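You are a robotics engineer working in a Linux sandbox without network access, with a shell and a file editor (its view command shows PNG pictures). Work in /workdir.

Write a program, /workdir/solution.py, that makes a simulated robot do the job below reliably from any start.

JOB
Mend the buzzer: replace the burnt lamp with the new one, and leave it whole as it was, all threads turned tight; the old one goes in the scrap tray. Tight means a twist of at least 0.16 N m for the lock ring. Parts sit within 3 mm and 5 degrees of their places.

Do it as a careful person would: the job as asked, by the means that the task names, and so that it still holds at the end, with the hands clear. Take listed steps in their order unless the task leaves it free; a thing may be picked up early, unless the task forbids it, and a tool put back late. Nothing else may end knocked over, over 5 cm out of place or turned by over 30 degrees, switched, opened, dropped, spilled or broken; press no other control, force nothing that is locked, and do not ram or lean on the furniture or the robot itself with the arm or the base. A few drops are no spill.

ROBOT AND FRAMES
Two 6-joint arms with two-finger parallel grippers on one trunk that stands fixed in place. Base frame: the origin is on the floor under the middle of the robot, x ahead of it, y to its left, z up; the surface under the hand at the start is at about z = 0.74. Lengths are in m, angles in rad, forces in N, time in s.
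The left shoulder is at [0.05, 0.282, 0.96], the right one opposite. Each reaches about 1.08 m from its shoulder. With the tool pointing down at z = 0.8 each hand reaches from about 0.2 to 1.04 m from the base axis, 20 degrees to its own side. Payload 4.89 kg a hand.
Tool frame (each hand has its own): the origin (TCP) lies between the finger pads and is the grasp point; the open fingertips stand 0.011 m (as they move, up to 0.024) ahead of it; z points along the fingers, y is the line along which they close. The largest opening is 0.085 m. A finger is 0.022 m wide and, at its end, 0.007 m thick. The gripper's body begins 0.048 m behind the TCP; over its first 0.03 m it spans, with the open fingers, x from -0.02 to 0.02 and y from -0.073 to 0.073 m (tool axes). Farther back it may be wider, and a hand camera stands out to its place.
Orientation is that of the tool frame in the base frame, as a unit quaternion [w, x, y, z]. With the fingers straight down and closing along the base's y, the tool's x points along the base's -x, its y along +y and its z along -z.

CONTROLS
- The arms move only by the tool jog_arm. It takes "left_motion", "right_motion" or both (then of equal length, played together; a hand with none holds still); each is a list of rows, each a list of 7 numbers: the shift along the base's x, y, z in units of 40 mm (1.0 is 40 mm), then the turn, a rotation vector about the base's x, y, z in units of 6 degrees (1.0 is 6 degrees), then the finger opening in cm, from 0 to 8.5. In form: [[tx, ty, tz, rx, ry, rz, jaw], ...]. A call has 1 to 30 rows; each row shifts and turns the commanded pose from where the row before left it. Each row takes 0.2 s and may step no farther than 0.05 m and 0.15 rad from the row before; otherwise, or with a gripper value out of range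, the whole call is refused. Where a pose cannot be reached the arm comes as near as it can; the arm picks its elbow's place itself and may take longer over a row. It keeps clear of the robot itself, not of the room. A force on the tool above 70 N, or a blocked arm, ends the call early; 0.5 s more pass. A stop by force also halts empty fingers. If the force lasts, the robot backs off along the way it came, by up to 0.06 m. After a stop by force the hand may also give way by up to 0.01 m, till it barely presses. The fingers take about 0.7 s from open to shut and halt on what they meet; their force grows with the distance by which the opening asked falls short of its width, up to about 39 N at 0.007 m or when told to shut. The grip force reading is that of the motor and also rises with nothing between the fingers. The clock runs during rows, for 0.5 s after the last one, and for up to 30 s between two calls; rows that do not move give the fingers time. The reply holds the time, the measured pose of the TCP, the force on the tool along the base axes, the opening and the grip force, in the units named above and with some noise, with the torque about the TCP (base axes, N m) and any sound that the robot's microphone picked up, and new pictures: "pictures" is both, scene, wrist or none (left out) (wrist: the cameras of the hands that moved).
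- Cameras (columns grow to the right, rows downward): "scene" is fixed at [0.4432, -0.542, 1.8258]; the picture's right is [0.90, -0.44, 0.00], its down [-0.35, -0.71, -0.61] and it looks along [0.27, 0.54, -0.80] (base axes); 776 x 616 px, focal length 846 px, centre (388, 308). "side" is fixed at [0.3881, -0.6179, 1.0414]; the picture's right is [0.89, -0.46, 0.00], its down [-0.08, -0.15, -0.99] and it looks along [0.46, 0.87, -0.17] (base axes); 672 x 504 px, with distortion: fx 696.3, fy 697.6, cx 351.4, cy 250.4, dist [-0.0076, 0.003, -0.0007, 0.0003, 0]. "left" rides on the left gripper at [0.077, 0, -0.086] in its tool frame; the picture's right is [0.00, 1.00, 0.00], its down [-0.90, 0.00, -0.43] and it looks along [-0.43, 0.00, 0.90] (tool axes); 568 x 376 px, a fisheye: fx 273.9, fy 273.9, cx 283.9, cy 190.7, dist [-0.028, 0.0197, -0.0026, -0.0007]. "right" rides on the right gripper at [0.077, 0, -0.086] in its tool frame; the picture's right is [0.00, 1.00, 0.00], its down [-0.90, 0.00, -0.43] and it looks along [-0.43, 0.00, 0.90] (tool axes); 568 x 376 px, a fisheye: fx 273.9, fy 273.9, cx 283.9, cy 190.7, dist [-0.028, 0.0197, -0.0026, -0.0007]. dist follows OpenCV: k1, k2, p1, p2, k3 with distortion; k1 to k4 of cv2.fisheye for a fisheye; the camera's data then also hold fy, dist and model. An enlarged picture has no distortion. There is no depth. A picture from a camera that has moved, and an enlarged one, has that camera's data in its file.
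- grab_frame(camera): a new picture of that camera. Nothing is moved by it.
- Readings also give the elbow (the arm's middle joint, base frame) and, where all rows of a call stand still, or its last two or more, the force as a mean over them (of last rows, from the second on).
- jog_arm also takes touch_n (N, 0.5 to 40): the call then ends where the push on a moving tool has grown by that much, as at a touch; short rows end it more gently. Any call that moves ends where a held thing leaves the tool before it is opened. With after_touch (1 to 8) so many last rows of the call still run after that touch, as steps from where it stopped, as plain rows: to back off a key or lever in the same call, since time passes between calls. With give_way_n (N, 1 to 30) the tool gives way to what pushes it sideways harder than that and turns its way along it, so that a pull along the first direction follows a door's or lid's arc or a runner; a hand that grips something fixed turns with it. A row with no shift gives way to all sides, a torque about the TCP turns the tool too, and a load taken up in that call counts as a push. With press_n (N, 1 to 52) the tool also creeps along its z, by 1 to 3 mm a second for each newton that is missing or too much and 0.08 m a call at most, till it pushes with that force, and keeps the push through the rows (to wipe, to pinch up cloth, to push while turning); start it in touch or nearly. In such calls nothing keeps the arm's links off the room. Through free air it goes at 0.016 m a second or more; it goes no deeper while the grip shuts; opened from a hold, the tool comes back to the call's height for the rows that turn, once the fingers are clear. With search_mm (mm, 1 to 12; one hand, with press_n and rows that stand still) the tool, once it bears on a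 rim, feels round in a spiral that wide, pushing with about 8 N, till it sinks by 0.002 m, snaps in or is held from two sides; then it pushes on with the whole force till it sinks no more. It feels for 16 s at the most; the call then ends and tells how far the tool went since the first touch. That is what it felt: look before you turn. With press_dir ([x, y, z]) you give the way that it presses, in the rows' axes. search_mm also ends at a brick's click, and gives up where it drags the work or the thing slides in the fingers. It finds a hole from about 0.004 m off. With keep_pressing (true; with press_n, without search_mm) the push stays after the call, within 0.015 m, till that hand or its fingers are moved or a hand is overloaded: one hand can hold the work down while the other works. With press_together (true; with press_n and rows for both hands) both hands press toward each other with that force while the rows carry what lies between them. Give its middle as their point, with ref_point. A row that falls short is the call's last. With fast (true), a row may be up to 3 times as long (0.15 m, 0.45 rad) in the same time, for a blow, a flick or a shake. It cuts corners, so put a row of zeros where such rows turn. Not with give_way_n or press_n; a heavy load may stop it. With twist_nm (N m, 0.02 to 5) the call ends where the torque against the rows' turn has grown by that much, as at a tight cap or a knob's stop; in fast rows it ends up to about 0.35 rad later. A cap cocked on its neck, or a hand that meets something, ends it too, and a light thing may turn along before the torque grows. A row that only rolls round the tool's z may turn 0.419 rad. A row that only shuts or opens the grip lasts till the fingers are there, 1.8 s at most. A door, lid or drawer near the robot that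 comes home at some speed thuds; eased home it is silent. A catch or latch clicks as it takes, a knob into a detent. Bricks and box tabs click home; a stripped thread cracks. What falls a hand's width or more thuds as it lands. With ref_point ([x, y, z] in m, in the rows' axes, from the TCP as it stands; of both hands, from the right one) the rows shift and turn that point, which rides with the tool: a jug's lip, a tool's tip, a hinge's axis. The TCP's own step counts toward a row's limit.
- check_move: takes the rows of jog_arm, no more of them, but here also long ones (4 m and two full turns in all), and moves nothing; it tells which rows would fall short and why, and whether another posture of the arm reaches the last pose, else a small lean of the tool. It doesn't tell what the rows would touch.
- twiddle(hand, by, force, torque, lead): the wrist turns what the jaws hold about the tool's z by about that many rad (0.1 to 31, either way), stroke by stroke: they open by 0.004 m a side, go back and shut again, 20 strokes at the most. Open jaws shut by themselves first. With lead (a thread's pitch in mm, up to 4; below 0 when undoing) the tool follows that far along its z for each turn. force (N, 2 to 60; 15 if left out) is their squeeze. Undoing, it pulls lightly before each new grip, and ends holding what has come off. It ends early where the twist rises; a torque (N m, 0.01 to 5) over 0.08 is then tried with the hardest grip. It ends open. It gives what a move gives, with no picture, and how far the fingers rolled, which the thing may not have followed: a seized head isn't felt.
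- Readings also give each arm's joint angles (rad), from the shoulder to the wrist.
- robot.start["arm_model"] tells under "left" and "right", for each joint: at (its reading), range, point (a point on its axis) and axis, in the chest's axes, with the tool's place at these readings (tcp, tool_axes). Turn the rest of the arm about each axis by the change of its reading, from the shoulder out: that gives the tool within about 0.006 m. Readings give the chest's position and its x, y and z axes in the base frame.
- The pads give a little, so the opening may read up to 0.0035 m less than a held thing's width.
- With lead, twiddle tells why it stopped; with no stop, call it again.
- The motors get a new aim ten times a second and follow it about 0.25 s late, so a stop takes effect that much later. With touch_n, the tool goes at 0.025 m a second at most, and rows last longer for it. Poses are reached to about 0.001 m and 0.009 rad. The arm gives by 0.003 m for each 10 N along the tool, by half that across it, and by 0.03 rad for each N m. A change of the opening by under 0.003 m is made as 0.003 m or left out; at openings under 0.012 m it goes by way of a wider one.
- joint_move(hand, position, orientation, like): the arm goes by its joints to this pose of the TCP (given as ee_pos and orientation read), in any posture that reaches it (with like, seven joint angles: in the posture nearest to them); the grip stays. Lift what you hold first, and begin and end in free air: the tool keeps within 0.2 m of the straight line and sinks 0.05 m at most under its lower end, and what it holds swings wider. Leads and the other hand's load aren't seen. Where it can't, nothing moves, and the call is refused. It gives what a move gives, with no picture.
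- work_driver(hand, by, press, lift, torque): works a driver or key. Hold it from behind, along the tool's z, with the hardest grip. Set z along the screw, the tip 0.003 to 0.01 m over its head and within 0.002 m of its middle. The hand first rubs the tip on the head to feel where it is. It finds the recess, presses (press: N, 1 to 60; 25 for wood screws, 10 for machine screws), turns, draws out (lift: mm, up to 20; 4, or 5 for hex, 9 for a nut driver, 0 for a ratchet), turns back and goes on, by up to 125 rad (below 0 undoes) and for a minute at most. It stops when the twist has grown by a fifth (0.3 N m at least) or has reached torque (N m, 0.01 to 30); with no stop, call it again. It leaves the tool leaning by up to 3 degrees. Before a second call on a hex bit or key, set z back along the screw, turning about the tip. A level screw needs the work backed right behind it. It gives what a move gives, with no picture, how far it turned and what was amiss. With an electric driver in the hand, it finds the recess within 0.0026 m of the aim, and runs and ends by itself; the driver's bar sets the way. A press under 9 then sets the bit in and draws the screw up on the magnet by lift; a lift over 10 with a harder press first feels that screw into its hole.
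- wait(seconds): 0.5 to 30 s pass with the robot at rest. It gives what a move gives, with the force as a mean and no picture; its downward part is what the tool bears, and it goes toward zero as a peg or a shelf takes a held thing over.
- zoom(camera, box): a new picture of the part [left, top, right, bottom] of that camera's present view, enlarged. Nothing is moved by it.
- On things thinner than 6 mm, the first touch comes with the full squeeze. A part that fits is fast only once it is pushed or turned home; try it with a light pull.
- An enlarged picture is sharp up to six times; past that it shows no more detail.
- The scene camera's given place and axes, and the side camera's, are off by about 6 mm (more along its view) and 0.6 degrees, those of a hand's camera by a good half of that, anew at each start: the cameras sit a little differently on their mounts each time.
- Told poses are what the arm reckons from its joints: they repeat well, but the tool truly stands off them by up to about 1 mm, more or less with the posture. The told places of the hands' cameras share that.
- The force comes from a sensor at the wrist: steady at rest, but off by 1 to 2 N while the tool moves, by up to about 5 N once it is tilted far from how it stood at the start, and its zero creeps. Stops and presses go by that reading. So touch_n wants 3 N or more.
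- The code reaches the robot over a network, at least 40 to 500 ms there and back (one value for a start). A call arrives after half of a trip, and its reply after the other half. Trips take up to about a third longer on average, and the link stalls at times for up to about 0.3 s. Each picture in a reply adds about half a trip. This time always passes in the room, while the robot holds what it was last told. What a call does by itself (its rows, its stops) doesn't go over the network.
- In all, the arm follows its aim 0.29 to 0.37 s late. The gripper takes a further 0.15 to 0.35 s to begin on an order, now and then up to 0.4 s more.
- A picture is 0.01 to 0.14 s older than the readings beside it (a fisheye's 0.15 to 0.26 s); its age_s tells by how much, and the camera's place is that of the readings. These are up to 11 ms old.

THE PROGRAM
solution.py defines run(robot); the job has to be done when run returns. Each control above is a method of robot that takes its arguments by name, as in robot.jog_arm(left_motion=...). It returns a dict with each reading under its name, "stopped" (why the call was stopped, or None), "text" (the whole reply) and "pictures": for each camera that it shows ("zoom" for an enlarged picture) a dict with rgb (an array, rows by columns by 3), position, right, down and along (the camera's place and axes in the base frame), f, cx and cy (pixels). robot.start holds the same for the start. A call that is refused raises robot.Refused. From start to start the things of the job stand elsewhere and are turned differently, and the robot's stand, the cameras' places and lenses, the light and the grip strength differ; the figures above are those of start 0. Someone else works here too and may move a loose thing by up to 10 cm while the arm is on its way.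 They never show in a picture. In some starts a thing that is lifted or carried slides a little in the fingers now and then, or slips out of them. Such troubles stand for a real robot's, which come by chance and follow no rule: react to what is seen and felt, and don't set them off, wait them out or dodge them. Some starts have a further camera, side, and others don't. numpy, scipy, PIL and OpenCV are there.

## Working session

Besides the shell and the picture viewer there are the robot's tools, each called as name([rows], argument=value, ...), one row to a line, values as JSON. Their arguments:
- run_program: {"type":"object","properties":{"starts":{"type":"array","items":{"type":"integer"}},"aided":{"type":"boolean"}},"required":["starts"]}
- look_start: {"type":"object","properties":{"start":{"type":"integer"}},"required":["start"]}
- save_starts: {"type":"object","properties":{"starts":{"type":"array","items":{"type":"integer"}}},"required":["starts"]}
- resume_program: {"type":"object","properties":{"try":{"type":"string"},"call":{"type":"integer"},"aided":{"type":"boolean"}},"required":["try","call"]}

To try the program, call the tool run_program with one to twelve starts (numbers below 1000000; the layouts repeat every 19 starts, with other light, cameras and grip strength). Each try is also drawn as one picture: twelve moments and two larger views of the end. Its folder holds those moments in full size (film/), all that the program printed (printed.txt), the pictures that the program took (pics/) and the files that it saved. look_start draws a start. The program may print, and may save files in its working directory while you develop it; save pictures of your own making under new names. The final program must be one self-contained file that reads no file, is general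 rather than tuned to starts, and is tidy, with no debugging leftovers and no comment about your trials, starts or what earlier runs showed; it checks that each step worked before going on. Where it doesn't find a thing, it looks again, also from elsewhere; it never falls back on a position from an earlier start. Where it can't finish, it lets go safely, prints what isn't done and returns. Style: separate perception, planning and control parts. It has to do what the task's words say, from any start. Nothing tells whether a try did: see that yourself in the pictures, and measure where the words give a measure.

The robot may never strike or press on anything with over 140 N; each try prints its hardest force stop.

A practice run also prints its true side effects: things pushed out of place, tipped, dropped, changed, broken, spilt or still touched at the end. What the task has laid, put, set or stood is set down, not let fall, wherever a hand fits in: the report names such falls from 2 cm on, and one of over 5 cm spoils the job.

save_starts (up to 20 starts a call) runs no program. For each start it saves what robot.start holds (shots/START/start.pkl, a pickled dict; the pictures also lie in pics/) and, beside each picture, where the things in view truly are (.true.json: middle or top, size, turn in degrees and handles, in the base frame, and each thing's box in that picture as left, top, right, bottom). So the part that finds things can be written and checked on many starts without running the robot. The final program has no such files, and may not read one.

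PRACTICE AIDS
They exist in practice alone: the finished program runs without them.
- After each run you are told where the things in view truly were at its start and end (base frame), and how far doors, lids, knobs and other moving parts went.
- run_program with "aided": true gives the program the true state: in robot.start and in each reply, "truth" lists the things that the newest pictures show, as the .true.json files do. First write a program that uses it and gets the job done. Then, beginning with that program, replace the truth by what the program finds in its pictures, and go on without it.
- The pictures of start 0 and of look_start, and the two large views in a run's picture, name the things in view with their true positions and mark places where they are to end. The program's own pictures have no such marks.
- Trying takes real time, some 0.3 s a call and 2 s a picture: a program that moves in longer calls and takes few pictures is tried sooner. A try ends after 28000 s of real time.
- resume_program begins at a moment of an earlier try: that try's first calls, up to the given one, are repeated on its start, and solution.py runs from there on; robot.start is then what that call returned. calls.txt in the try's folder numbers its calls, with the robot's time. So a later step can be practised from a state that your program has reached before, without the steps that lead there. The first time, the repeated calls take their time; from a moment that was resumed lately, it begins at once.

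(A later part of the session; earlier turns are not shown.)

```bash
cd /workdir && wc -l src/*.py && cat runs/038_start1031/trace.txt | head -150
```

```text
  376 src/a_model.py
   78 src/b0_view.py
  219 src/b1_table.py
   79 src/b2_base.py
  273 src/b3_parts.py
  304 src/c_planning.py
  182 src/d_control.py
  614 src/e_job.py
 2125 total
2 t=2.4 take_stock/survey/travel/try_travel/move R p=[0.5803, -0.1996, 1.0499] yaw=0 lean=0 F=[-0.3, -0.5, -0.5] Tz=0.0 w=0.0851 g=0.1
4 t=4.7 take_stock/survey/travel/try_travel/move L p=[0.5797, 0.1996, 1.0503] yaw=0 lean=0 F=[-0.4, 0.6, -0.6] Tz=-0.01 w=0.0851 g=0.0
5 take_stock/survey/picture pic#0
6 take_stock/survey/picture pic#1
8 t=8.2 take_stock/survey/travel/try_travel/move L p=[0.7995, 0.2004, 1.0498] yaw=0 lean=0 F=[-0.9, 0.1, -0.5] Tz=0.0 w=0.0851 g=0.2 >> leaflet[0.986, 0.06, 0.873]y-100.0t0
10 t=11.4 take_stock/survey/travel/try_travel/move R p=[0.8001, -0.2001, 1.0501] yaw=0 lean=0 F=[0.1, -1.1, -0.2] Tz=-0.01 w=0.0851 g=0.1
11 take_stock/survey/picture pic#2
12 take_stock/survey/picture pic#3
14 t=16.2 take_stock/calibrate/make_room/go_home/travel/try_travel/move R p=[0.5501, -0.36, 1.0202] yaw=0 lean=0 F=[0.0, -0.2, -0.4] Tz=0.02 w=0.0851 g=0.1
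16 t=19.9 take_stock/calibrate/try_travel/move L p=[0.7295, -0.0518, 0.9397] yaw=0 lean=0 F=[0.0, 0.3, 0.1] Tz=0.01 w=0.0851 g=0.1
17 take_stock/calibrate/close_up/close_up pic#4
19 t=23.9 take_stock/calibrate/try_travel/move L p=[0.734, -0.0401, 0.8927] yaw=75 lean=0 F=[-0.8, 0.1, -0.4] Tz=0.01 w=0.0851 g=0.0
20 take_stock/calibrate/close_up/close_up pic#5
22 t=29.9 take_stock/calibrate/try_travel/move L p=[0.7363, -0.0653, 0.893] yaw=-75 lean=0 F=[-0.2, 0.1, -0.3] Tz=0.01 w=0.0851 g=0.0
23 take_stock/calibrate/close_up/close_up pic#6
25 t=33.4 take_stock/calibrate/try_travel/move L p=[0.7291, -0.0561, 0.9199] yaw=-130 lean=0 F=[-0.4, 0.1, -0.8] Tz=-0.01 w=0.0851 g=0.1
26 take_stock/calibrate/close_up/close_up pic#7
28 t=37.6 take_stock/calibrate/try_travel/move L p=[0.7181, -0.0012, 0.89] yaw=-75 lean=30 F=[-0.9, 0.7, -0.6] Tz=0.03 w=0.0851 g=0.1
29 take_stock/calibrate/close_up/close_up pic#8
31 t=42.8 take_stock/calibrate/try_travel/move L p=[0.6756, -0.0605, 0.9088] yaw=10 lean=25 F=[0.3, 0.0, -0.4] Tz=-0.03 w=0.0851 g=0.0
32 take_stock/calibrate/close_up/close_up pic#9
    fit_base [4, 4, 4, 4, 3, 4] [ 0.7346 -0.0505  0.7786] yaw=-0.2 misfit=0.83 err=[-0.4 -0.5]
34 t=47.9 take_stock/calibrate/make_room/go_home/travel/try_travel/move L p=[0.5496, 0.3602, 1.0205] yaw=0 lean=0 F=[-0.3, 0.4, -0.5] Tz=0.01 w=0.0851 g=0.1
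36 t=52.1 take_stock/calibrate/try_travel/move R p=[0.7318, -0.0494, 0.9405] yaw=0 lean=0 F=[0.1, -0.8, -0.1] Tz=0.0 w=0.0851 g=0.0
37 take_stock/calibrate/close_up/close_up pic#10
39 t=56.1 take_stock/calibrate/try_travel/move R p=[0.7396, -0.0624, 0.8944] yaw=-75 lean=0 F=[0.2, 0.3, 0.0] Tz=-0.01 w=0.0851 g=0.1
40 take_stock/calibrate/close_up/close_up pic#11
42 t=62.1 take_stock/calibrate/try_travel/move R p=[0.7378, -0.0372, 0.8946] yaw=75 lean=0 F=[0.1, -0.2, -0.3] Tz=0.0 w=0.0851 g=0.0
43 take_stock/calibrate/close_up/close_up pic#12
45 t=65.6 take_stock/calibrate/try_travel/move R p=[0.7315, -0.0485, 0.9222] yaw=130 lean=0 F=[0.1, -0.2, -0.4] Tz=0.0 w=0.0851 g=0.0
46 take_stock/calibrate/close_up/close_up pic#13
48 t=69.8 take_stock/calibrate/try_travel/move R p=[0.7191, -0.103, 0.8927] yaw=75 lean=30 F=[-0.1, -0.9, -0.3] Tz=0.03 w=0.0851 g=0.0
49 take_stock/calibrate/close_up/close_up pic#14
51 t=75.0 take_stock/calibrate/try_travel/move R p=[0.6786, -0.0393, 0.9111] yaw=-10 lean=25 F=[0.2, -0.8, 0.3] Tz=0.09 w=0.0851 g=0.1
52 take_stock/calibrate/close_up/close_up pic#15
    fit_base [4, 4, 4, 4, 3, 4] [ 0.7348 -0.0503  0.7785] yaw=-0.1 misfit=0.90 err=[-0.2 -0.3]
54 t=78.7 take_stock/survey/travel/try_travel/move R p=[0.6001, -0.2299, 1.0503] yaw=-0 lean=0 F=[0.1, -0.2, -0.6] Tz=-0.01 w=0.0851 g=0.0
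56 t=81.3 take_stock/survey/travel/try_travel/move L p=[0.6003, 0.2302, 1.0503] yaw=0 lean=0 F=[-0.3, 0.4, -0.2] Tz=0.0 w=0.0851 g=0.1
57 take_stock/survey/picture pic#16
58 take_stock/survey/picture pic#17
60 t=84.8 take_stock/survey/travel/try_travel/move R p=[0.8201, -0.2302, 1.0506] yaw=0 lean=0 F=[0.1, -0.2, -0.3] Tz=0.0 w=0.0851 g=0.2
62 t=88.1 take_stock/survey/travel/try_travel/move L p=[0.8201, 0.2301, 1.0508] yaw=0 lean=0 F=[-0.5, 0.2, -1.1] Tz=0.02 w=0.0851 g=0.0
63 take_stock/survey/picture pic#18
64 take_stock/survey/picture pic#19
66 t=93.1 take_stock/find_base/look_round/make_room/go_home/travel/try_travel/move L p=[0.5495, 0.3596, 1.0206] yaw=0 lean=0 F=[-0.3, 0.6, -1.0] Tz=0.01 w=0.0851 g=0.1
68 t=96.6 take_stock/find_base/look_round/try_travel/move R p=[0.7457, -0.0483, 0.9027] yaw=-0 lean=0 F=[0.7, -0.8, -0.4] Tz=0.01 w=0.0851 g=0.1
69 take_stock/find_base/look_round/close_up/close_up pic#20
    fit_base [4] [ 0.7348 -0.0503  0.7786] yaw=-0.1 misfit=0.11 err=[-0.2 -0.3]
    strays [(0.599, -0.086, 443)]
71 t=100.1 take_stock/search/look_round/try_travel/move R p=[0.6092, -0.0861, 0.8753] yaw=-0 lean=0 F=[0.6, -0.1, -0.3] Tz=0.0 w=0.0851 g=0.1
72 take_stock/search/look_round/close_up/close_up pic#21
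74 t=105.4 take_stock/search/look_round/try_travel/move R p=[0.5941, -0.0773, 0.8754] yaw=120 lean=0 F=[0.4, -0.3, -0.2] Tz=0.0 w=0.0851 g=0.2
75 take_stock/search/look_round/close_up/close_up pic#22
    match_loose new lamp pics[21, 22] q=0.75 at [ 0.6002 -0.0866  0.7479] tilt=90 head=-104 err=[ 0.2 -0.6  0.9] truetilt=90 (1.5s)
=== Step: take the lock ring off
76 t=108.6 take_off_ring/reach_for_ring/stand_over_neck/set_jaw R p=[0.5941, -0.0773, 0.8754] yaw=120 lean=0 F=[0.4, -0.2, -0.3] Tz=-0.01 w=0.0745 g=0.1
78 t=113.7 take_off_ring/reach_for_ring/stand_over_neck/travel/try_travel/move R p=[0.7349, -0.0498, 0.8686] yaw=-0 lean=0 F=[-0.4, -0.2, 0.0] Tz=0.01 w=0.0745 g=0.0
79 take_off_ring/reach_for_ring/stand_over_neck/check_base/close_up/close_up pic#23
    fit_base [2] [ 0.7349 -0.0501  0.7786] yaw=-0.1 misfit=0.12 err=[-0.1 -0.1]
80 t=115.2 take_off_ring/reach_for_ring/stand_over_neck/move R p=[0.7347, -0.0499, 0.869] yaw=-0 lean=0 F=[-0.1, -0.6, -0.3] Tz=-0.01 w=0.0745 g=0.1
81 t=117.7 take_off_ring/reach_for_ring/brace/set_jaw L p=[0.5496, 0.3596, 1.0206] yaw=0 lean=0 F=[0.1, 0.3, -0.8] Tz=0.01 w=0.0 g=25.2
83 t=123.2 take_off_ring/reach_for_ring/brace/travel/try_travel/move L p=[0.6917, 0.0728, 0.8676] yaw=-90 lean=45 F=[-0.3, 1.2, -0.9] Tz=-0.02 w=0.0 g=25.7
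84 t=128.0 take_off_ring/reach_for_ring/brace/feel L p=[0.6919, 0.0469, 0.8378] yaw=-90 lean=45 F=[-1.0, 2.1, -1.0] Tz=0.06 w=0.0 g=25.0
85 t=132.5 take_off_ring/reach_for_ring/brace/feel L p=[0.6918, 0.0236, 0.8107] yaw=-90 lean=45 F=[-1.2, 1.7, -1.5] Tz=0.09 w=0.0 g=26.1
86 t=134.6 take_off_ring/reach_for_ring/brace/feel L p=[0.6918, 0.0235, 0.8026] yaw=-90 lean=45 F=[-0.4, 1.4, 0.1] Tz=0.05 w=0.0 g=22.0 STOP[stopped in row 8 (left hand): the force on the tool changed by as much as was asked; the c]
87 t=136.9 take_off_ring/reach_for_ring/brace/press_down L p=[0.6917, 0.0238, 0.8024] yaw=-90 lean=46 F=[-5.6, 2.3, 20.9] Tz=0.05 w=0.0 g=21.8
88 t=141.1 take_off_ring/reach_for_ring/feel R p=[0.734, -0.0496, 0.8368] yaw=-0 lean=0 F=[0.0, -0.3, 0.0] Tz=0.01 w=0.0745 g=0.0
89 t=145.0 take_off_ring/reach_for_ring/feel R p=[0.7344, -0.0492, 0.8084] yaw=-0 lean=0 F=[-0.1, -0.5, -0.5] Tz=0.03 w=0.0745 g=0.1
90 t=146.4 take_off_ring/grip_ring/move R p=[0.7349, -0.0509, 0.8067] yaw=-0 lean=0 F=[0.0, -0.2, 0.0] Tz=0.02 w=0.0745 g=0.1
91 t=148.6 take_off_ring/grip_ring/grip/set_jaw R p=[0.7346, -0.0501, 0.8077] yaw=-0 lean=0 F=[0.6, 2.9, 0.5] Tz=0.01 w=0.0597 g=31.8
92 t=154.3 take_off_ring/screw R p=[0.7353, -0.0502, 0.8082] yaw=135 lean=0 F=[1.5, 0.9, 2.5] Tz=-0.03 w=0.0597 g=31.8
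93 t=155.5 take_off_ring/feel R p=[0.7353, -0.0503, 0.8082] yaw=135 lean=0 F=[2.2, 0.8, -0.1] Tz=-0.01 w=0.0597 g=32.2 STOP[stopped in row 3 (right hand): the force on the tool changed by as much as was asked; the ]
94 t=157.7 take_off_ring/grip_ring/set_jaw R p=[0.7353, -0.0501, 0.8081] yaw=135 lean=0 F=[0.1, -0.3, -0.5] Tz=0.01 w=0.0745 g=0.0
95 t=162.6 take_off_ring/grip_ring/move R p=[0.7351, -0.0506, 0.8066] yaw=0 lean=0 F=[-0.2, -0.5, 0.0] Tz=0.01 w=0.0749 g=0.1
96 t=164.9 take_off_ring/grip_ring/grip/set_jaw R p=[0.7346, -0.0499, 0.8063] yaw=0 lean=0 F=[-0.5, 1.9, 1.9] Tz=0.0 w=0.0578 g=31.6
97 t=167.4 take_off_ring/screw R p=[0.7353, -0.0501, 0.8073] yaw=135 lean=0 F=[2.6, 1.8, -0.3] Tz=-0.02 w=0.0578 g=31.5 >> lock ring[0.735, -0.05, 0.791]y180.0t0
98 t=168.6 take_off_ring/feel R p=[0.7353, -0.0501, 0.8073] yaw=135 lean=0 F=[2.3, 1.5, -0.1] Tz=-0.01 w=0.0578 g=31.7 STOP[stopped in row 3 (right hand): the force on the tool changed by as much as was asked; the ]
99 t=170.4 take_off_ring/grip_ring/set_jaw R p=[0.7349, -0.0501, 0.8077] yaw=135 lean=0 F=[0.1, 0.1, -0.1] Tz=0.01 w=0.0741 g=0.0
100 t=175.3 take_off_ring/grip_ring/move R p=[0.7349, -0.0506, 0.8076] yaw=0 lean=0 F=[0.3, 0.1, 0.0] Tz=0.02 w=0.0741 g=0.1
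101 t=177.8 take_off_ring/grip_ring/grip/set_jaw R p=[0.7347, -0.0498, 0.808] yaw=0 lean=0 F=[0.9, 2.7, 0.9] Tz=-0.01 w=0.0597 g=31.6
102 t=180.5 take_off_ring/screw R p=[0.735, -0.05, 0.8084] yaw=135 lean=0 F=[1.0, 2.7, 1.0] Tz=0.0 w=0.0597 g=31.4 >> lock ring[0.735, -0.05, 0.792]y-45.0t0
103 t=181.8 take_off_ring/feel R p=[0.735, -0.05, 0.8084] yaw=135 lean=0 F=[2.5, 0.2, -1.6] Tz=0.04 w=0.0597 g=31.2 STOP[stopped in row 3 (right hand): the force on the tool changed by as much as was asked; the ]
104 t=183.5 take_off_ring/grip_ring/set_jaw R p=[0.735, -0.0511, 0.8091] yaw=135 lean=0 F=[-0.1, -0.6, 0.2] Tz=0.0 w=0.0749 g=0.2
105 t=188.5 take_off_ring/grip_ring/move R p=[0.7351, -0.0491, 0.8065] yaw=-0 lean=0 F=[0.1, -0.8, -0.2] Tz=0.02 w=0.0749 g=0.0
106 t=189.8 take_off_ring/grip_ring/move R p=[0.7349, -0.0506, 0.8072] yaw=-0 lean=1 F=[0.1, -0.4, -0.2] Tz=0.01 w=0.0749 g=0.0
107 t=192.2 take_off_ring/grip_ring/grip/set_jaw R p=[0.7345, -0.0498, 0.8079] yaw=-0 lean=0 F=[-2.1, -1.4, 1.8] Tz=0.02 w=0.0578 g=31.7
108 t=194.8 take_off_ring/screw R p=[0.7352, -0.0504, 0.8082] yaw=135 lean=0 F=[1.7, -3.5, 1.0] Tz=-0.03 w=0.0578 g=31.6 >> lock ring[0.735, -0.05, 0.793]y90.0t0
109 t=196.0 take_off_ring/feel R p=[0.7352, -0.0504, 0.8082] yaw=135 lean=0 F=[2.2, -1.0, -1.7] Tz=0.03 w=0.0578 g=31.7 STOP[stopped in row 3 (right hand): the force on the tool changed by as much as was asked; the ]
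110 t=197.5 take_off_ring/grip_ring/set_jaw R p=[0.7348, -0.0504, 0.8087] yaw=135 lean=0 F=[0.0, -0.4, -0.5] Tz=-0.01 w=0.0741 g=0.1
111 t=202.5 take_off_ring/grip_ring/move R p=[0.7348, -0.05, 0.8069] yaw=0 lean=0 F=[-0.2, -0.8, -0.6] Tz=0.01 w=0.0741 g=0.1
112 t=204.7 take_off_ring/grip_ring/grip/set_jaw R p=[0.7345, -0.0497, 0.8064] yaw=0 lean=0 F=[-2.0, -1.7, -0.7] Tz=0.01 w=0.0597 g=31.3
113 t=207.3 take_off_ring/screw R p=[0.7356, -0.0503, 0.8069] yaw=135 lean=0 F=[1.3, -2.8, 0.3] Tz=-0.04 w=0.0597 g=31.6
114 t=208.5 take_off_ring/feel R p=[0.7356, -0.0503, 0.8068] yaw=135 lean=0 F=[1.6, -0.6, 0.0] Tz=0.01 w=0.0597 g=31.9 STOP[stopped in row 3 (right hand): the force on the tool changed by as much as was asked; the ]
115 t=210.0 take_off_ring/grip_ring/set_jaw R p=[0.7345, -0.05, 0.807] yaw=135 lean=0 F=[0.0, -0.5, 0.1] Tz=0.0 w=0.0749 g=0.0
116 t=215.0 take_off_ring/grip_ring/move R p=[0.7355, -0.0497, 0.8073] yaw=0 lean=0 F=[0.0, -0.6, -0.3] Tz=0.01 w=0.0749 g=0.1
117 t=217.2 take_off_ring/grip_ring/grip/set_jaw R p=[0.7351, -0.0498, 0.8074] yaw=0 lean=1 F=[2.4, -0.5, 1.9] Tz=0.01 w=0.0578 g=31.2
118 t=219.7 take_off_ring/screw R p=[0.735, -0.05, 0.8083] yaw=135 lean=0 F=[3.4, -0.9, -0.1] Tz=-0.03 w=0.0578 g=31.2 >> lock ring[0.735, -0.05, 0.794]y0.0t0
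119 t=221.0 take_off_ring/feel R p=[0.735, -0.05, 0.8083] yaw=136 lean=0 F=[3.4, -0.9, -0.3] Tz=-0.02 w=0.0578 g=31.4 STOP[stopped in row 3 (right hand): the force on the tool changed by as much as was asked; the ]
120 t=222.5 take_off_ring/grip_ring/set_jaw R p=[0.7346, -0.05, 0.8087] yaw=135 lean=0 F=[0.0, -0.5, 0.0] Tz=0.03 w=0.0741 g=0.1
121 t=227.5 take_off_ring/grip_ring/move R p=[0.7348, -0.0496, 0.8064] yaw=-0 lean=0 F=[0.2, -0.7, 0.0] Tz=0.04 w=0.0741 g=0.0
122 t=230.1 take_off_ring/grip_ring/grip/set_jaw R p=[0.7342, -0.0498, 0.8059] yaw=-0 lean=0 F=[-2.3, -1.9, -0.4] Tz=0.03 w=0.0597 g=31.6
123 t=232.6 take_off_ring/screw R p=[0.7353, -0.0503, 0.8065] yaw=135 lean=0 F=[2.7, -2.6, -0.2] Tz=-0.02 w=0.0597 g=31.7 >> lock ring[0.735, -0.05, 0.795]y136.0t0
124 t=233.9 take_off_ring/feel R p=[0.7353, -0.0502, 0.8065] yaw=135 lean=0 F=[2.5, -0.6, -0.3] Tz=0.01 w=0.0597 g=31.2 STOP[stopped in row 3 (right hand): the force on the tool changed by as much as was asked; the ]
125 t=235.4 take_off_ring/grip_ring/set_jaw R p=[0.7349, -0.0502, 0.8069] yaw=135 lean=0 F=[0.5, -0.4, -0.4] Tz=0.02 w=0.0749 g=0.1
126 t=240.4 take_off_ring/grip_ring/move R p=[0.7346, -0.0496, 0.8065] yaw=-0 lean=0 F=[0.0, -0.8, -0.3] Tz=0.03 w=0.0749 g=0.0
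127 t=243.0 take_off_ring/grip_ring/grip/set_jaw R p=[0.7344, -0.0499, 0.8069] yaw=-0 lean=0 F=[-2.5, -2.7, 1.6] Tz=0.01 w=0.0578 g=31.5
128 t=245.5 take_off_ring/screw R p=[0.7351, -0.0501, 0.8078] yaw=135 lean=0 F=[1.5, -2.5, 1.0] Tz=0.02 w=0.0578 g=31.1 >> lock ring[0.735, -0.05, 0.796]y-89.0t0
129 t=247.3 take_off_ring/feel R p=[0.7344, -0.0499, 0.8147] yaw=135 lean=0 F=[0.3, -0.8, -0.4] Tz=-0.01 w=0.0578 g=31.7 >> lock ring[0.734, -0.049, 0.803]y-89.0t0
130 t=250.0 take_off_ring/back_out/withdraw L p=[0.6918, 0.0664, 0.8493] yaw=-90 lean=45 F=[-0.9, 1.6, -1.7] Tz=0.04 w=0.0 g=26.0 >> lock ring[0.734, -0.049, 0.802]y-89.0t0
132 t=255.5 take_off_ring/make_room/go_home/travel/try_travel/move L p=[0.5494, 0.3612, 1.0211] yaw=0 lean=0 F=[-0.7, 0.3, -0.8] Tz=0.02 w=0.0 g=26.3
134 t=261.6 take_off_ring/park/lay_down/try_travel/move R p=[0.5502, 0.0112, 0.7926] yaw=-0 lean=0 F=[0.6, -0.8, -0.2] Tz=0.04 w=0.0578 g=31.4 >> lock ring[0.551, 0.011, 0.781]y136.0t0
135 t=266.0 take_off_ring/park/lay_down/feel R p=[0.5511, 0.0099, 0.7604] yaw=0 lean=0 F=[0.4, -0.2, 0.5] Tz=0.04 w=0.0578 g=32.1 STOP[stopped in row 19 (right hand): the force on the tool changed by as much as was asked; the] >> lock ring[0.552, 0.01, 0.749]y136.0t0
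136 t=267.6 take_off_ring/park/lay_down/feel R p=[0.5511, 0.0099, 0.7605] yaw=0 lean=0 F=[0.2, -0.6, 0.1] Tz=0.03 w=0.0578 g=31.2
137 t=269.1 take_off_ring/park/lay_down/release/set_jaw R p=[0.5512, 0.0099, 0.7604] yaw=0 lean=1 F=[0.4, -0.2, 0.0] Tz=0.01 w=0.0802 g=0.0 >> lock ring[0.552, 0.01, 0.748]y136.0t0
138 t=271.5 take_off_ring/park/lay_down/withdraw R p=[0.5509, 0.0096, 0.8104] yaw=0 lean=1 F=[-0.1, -0.2, -0.4] Tz=0.01 w=0.0802 g=0.1
139 take_off_ring/park/lay_down/check_loose/close_up/close_up pic#24
    match_near lock ring pics[24] q=0.56 at [0.5517 0.0096 0.7485] tilt=0 head=0 vs believed [ 0.5 -0.3 -0.6] 0.0deg err=[-0.3 -0.4  0.5] truetilt=0 (0.2s)
=== Step: take the dome off
140 t=273.4 take_off_dome/stand_over_neck/set_jaw R p=[0.5509, 0.0096, 0.8103] yaw=0 lean=1 F=[-0.2, -0.4, -0.2] Tz=0.01 w=0.065 g=0.1
142 t=276.6 take_off_dome/stand_over_neck/travel/try_travel/move R p=[0.735, -0.0503, 0.8717] yaw=0 lean=0 F=[-0.5, -0.3, 0.2] Tz=0.01 w=0.065 g=0.1
143 take_off_dome/stand_over_neck/check_base/close_up/close_up pic#25
    fit_base [2] [ 0.7351 -0.0503  0.7786] yaw=-0.1 misfit=0.20 err=[ 0.1 -0.3]
144 t=278.2 take_off_dome/stand_over_neck/move R p=[0.7349, -0.0501, 0.8716] yaw=0 lean=0 F=[-0.4, -0.4, 0.0] Tz=0.02 w=0.065 g=0.0
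145 t=283.9 take_off_dome/feel R p=[0.7351, -0.0502, 0.8235] yaw=0 lean=0 F=[0.1, -0.2, 0.1] Tz=0.0 w=0.065 g=0.0
146 t=286.3 take_off_dome/grip/set_jaw R p=[0.7352, -0.0502, 0.8235] yaw=0 lean=0 F=[0.2, -0.2, 0.3] Tz=0.01 w=0.0433 g=31.5 >> red dome[0.735, -0.051, 0.811]y-90.0t0
147 t=287.9 take_off_dome/pick_up/withdraw R p=[0.7352, -0.0502, 0.8384] yaw=0 lean=0 F=[0.1, -0.1, -0.6] Tz=0.02 w=0.0433 g=32.0 >> red dome[0.735, -0.051, 0.826]y-90.0t0
149 t=291.6 take_off_dome/park/lay_down/try_travel/move R p=[0.5901, -0.2, 0.8051] yaw=0 lean=0 F=[-0.2, -0.5, 0.0] Tz=0.03 w=0.0433 g=31.4 >> red dome[0.59, -0.2, 0.793]y-90.0t0
150 t=295.8 take_off_dome/park/lay_down/feel R p=[0.5902, -0.2, 0.7737] yaw=0 lean=0 F=[-0.1, -0.3, 1.1] Tz=0.01 w=0.0433 g=32.1 STOP[stopped in row 18 (right hand): the force on the tool changed by as much as was asked; the] >> red dome[0.59, -0.2, 0.761]y-90.0t1
151 t=297.4 take_off_dome/park/lay_down/feel R p=[0.5902, -0.2, 0.7737] yaw=0 lean=0 F=[0.2, -0.6, 0.4] Tz=0.01 w=0.0433 g=31.4
152 t=298.9 take_off_dome/park/lay_down/release/set_jaw R p=[0.5902, -0.2, 0.7737] yaw=0 lean=0 F=[0.1, -0.7, 0.1] Tz=0.01 w=0.0654 g=0.0
153 t=301.3 take_off_dome/park/lay_down/withdraw R p=[0.5901, -0.1999, 0.8234] yaw=0 lean=0 F=[0.4, 0.0, -0.5] Tz=0.01 w=0.0654 g=0.1
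154 take_off_dome/park/lay_down/check_loose/close_up/close_up pic#26
    match_near red dome pics[26] q=0.59 at [ 0.5896 -0.2002  0.7613] tilt=0 head=0 vs believed [-0.5 -0.3 -0.2] 0.0deg err=[-0.4 -0.2  0.3] truetilt=0 (0.2s)
=== Step: put the burnt lamp in the tray
156 t=305.1 scrap_lamp/pull_lamp/stand_over_neck/make_room/go_home/travel/try_travel/move R p=[0.5496, -0.36, 1.0208] yaw=0 lean=0 F=[0.0, -0.1, -0.5] Tz=0.01 w=0.0654 g=0.0
157 t=306.7 scrap_lamp/pull_lamp/stand_over_neck/set_jaw L p=[0.5495, 0.3611, 1.0211] yaw=0 lean=0 F=[-0.3, 0.5, -0.8] Tz=0.02 w=0.03 g=0.0
159 t=311.5 scrap_lamp/pull_lamp/stand_over_neck/travel/try_travel/move L p=[0.735, -0.0502, 0.8766] yaw=0 lean=0 F=[-0.2, 0.9, -0.8] Tz=0.02 w=0.03 g=0.1
160 scrap_lamp/pull_lamp/stand_over_neck/check_base/close_up/close_up pic#27 >> burnt lamp[0.735, -0.05, 0.804]y-90.0t0
    fit_base [4] [ 0.7348 -0.0506  0.7786] yaw=-0.2 misfit=0.25 err=[-0.2 -0.6]
161 t=313.0 scrap_lamp/pull_lamp/stand_over_neck/move L p=[0.7349, -0.0503, 0.8781] yaw=0 lean=0 F=[0.2, 1.0, -1.2] Tz=0.02 w=0.03 g=0.1
162 scrap_lamp/pull_lamp/check_fitted/close_up/close_up pic#28
    match_near burnt lamp pics[28] q=0.54 at [ 0.7341 -0.0506  0.8054] tilt=1 head=-12 vs believed [-0.7  0.1 -0.3] 1.3deg err=[-0.9 -0.6  1.4] truetilt=0 (0.2s)
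164 t=318.5 scrap_lamp/pull_lamp/travel/try_travel/move L p=[0.7345, 0.0108, 0.9169] yaw=-90 lean=30 F=[-0.1, 0.9, -1.3] Tz=-0.01 w=0.03 g=0.0
165 t=320.6 scrap_lamp/pull_lamp/brace/set_jaw R p=[0.5498, -0.3597, 1.0206] yaw=0 lean=0 F=[0.4, -0.3, -0.5] Tz=0.01 w=0.0 g=24.1
167 t=326.1 scrap_lamp/pull_lamp/brace/travel/try_travel/move R p=[0.7346, -0.151, 0.8673] yaw=90 lean=45 F=[-0.7, -0.8, -0.5] Tz=-0.04 w=0.0 g=24.0
168 t=330.8 scrap_lamp/pull_lamp/brace/feel R p=[0.735, -0.1247, 0.8377] yaw=90 lean=45 F=[-0.9, -1.2, -0.3] Tz=-0.06 w=0.0 g=24.6
169 t=335.4 scrap_lamp/pull_lamp/brace/feel R p=[0.7348, -0.1019, 0.8104] yaw=90 lean=45 F=[-0.6, -0.8, -0.5] Tz=-0.04 w=0.0 g=23.8
170 t=337.5 scrap_lamp/pull_lamp/brace/feel R p=[0.7347, -0.1012, 0.8026] yaw=90 lean=45 F=[-0.7, -0.9, 0.7] Tz=-0.03 w=0.0 g=24.7 STOP[stopped in row 8 (right hand): the force on the tool changed by as much as was asked; the ]
171 t=339.9 scrap_lamp/pull_lamp/brace/press_down R p=[0.7347, -0.1019, 0.8026] yaw=90 lean=47 F=[-11.9, -0.7, 45.7] Tz=-0.05 w=0.0 g=24.4
172 t=347.1 scrap_lamp/pull_lamp/feel L p=[0.7344, -0.0168, 0.8695] yaw=-90 lean=30 F=[-0.8, 2.0, -1.2] Tz=0.06 w=0.03 g=0.1
```

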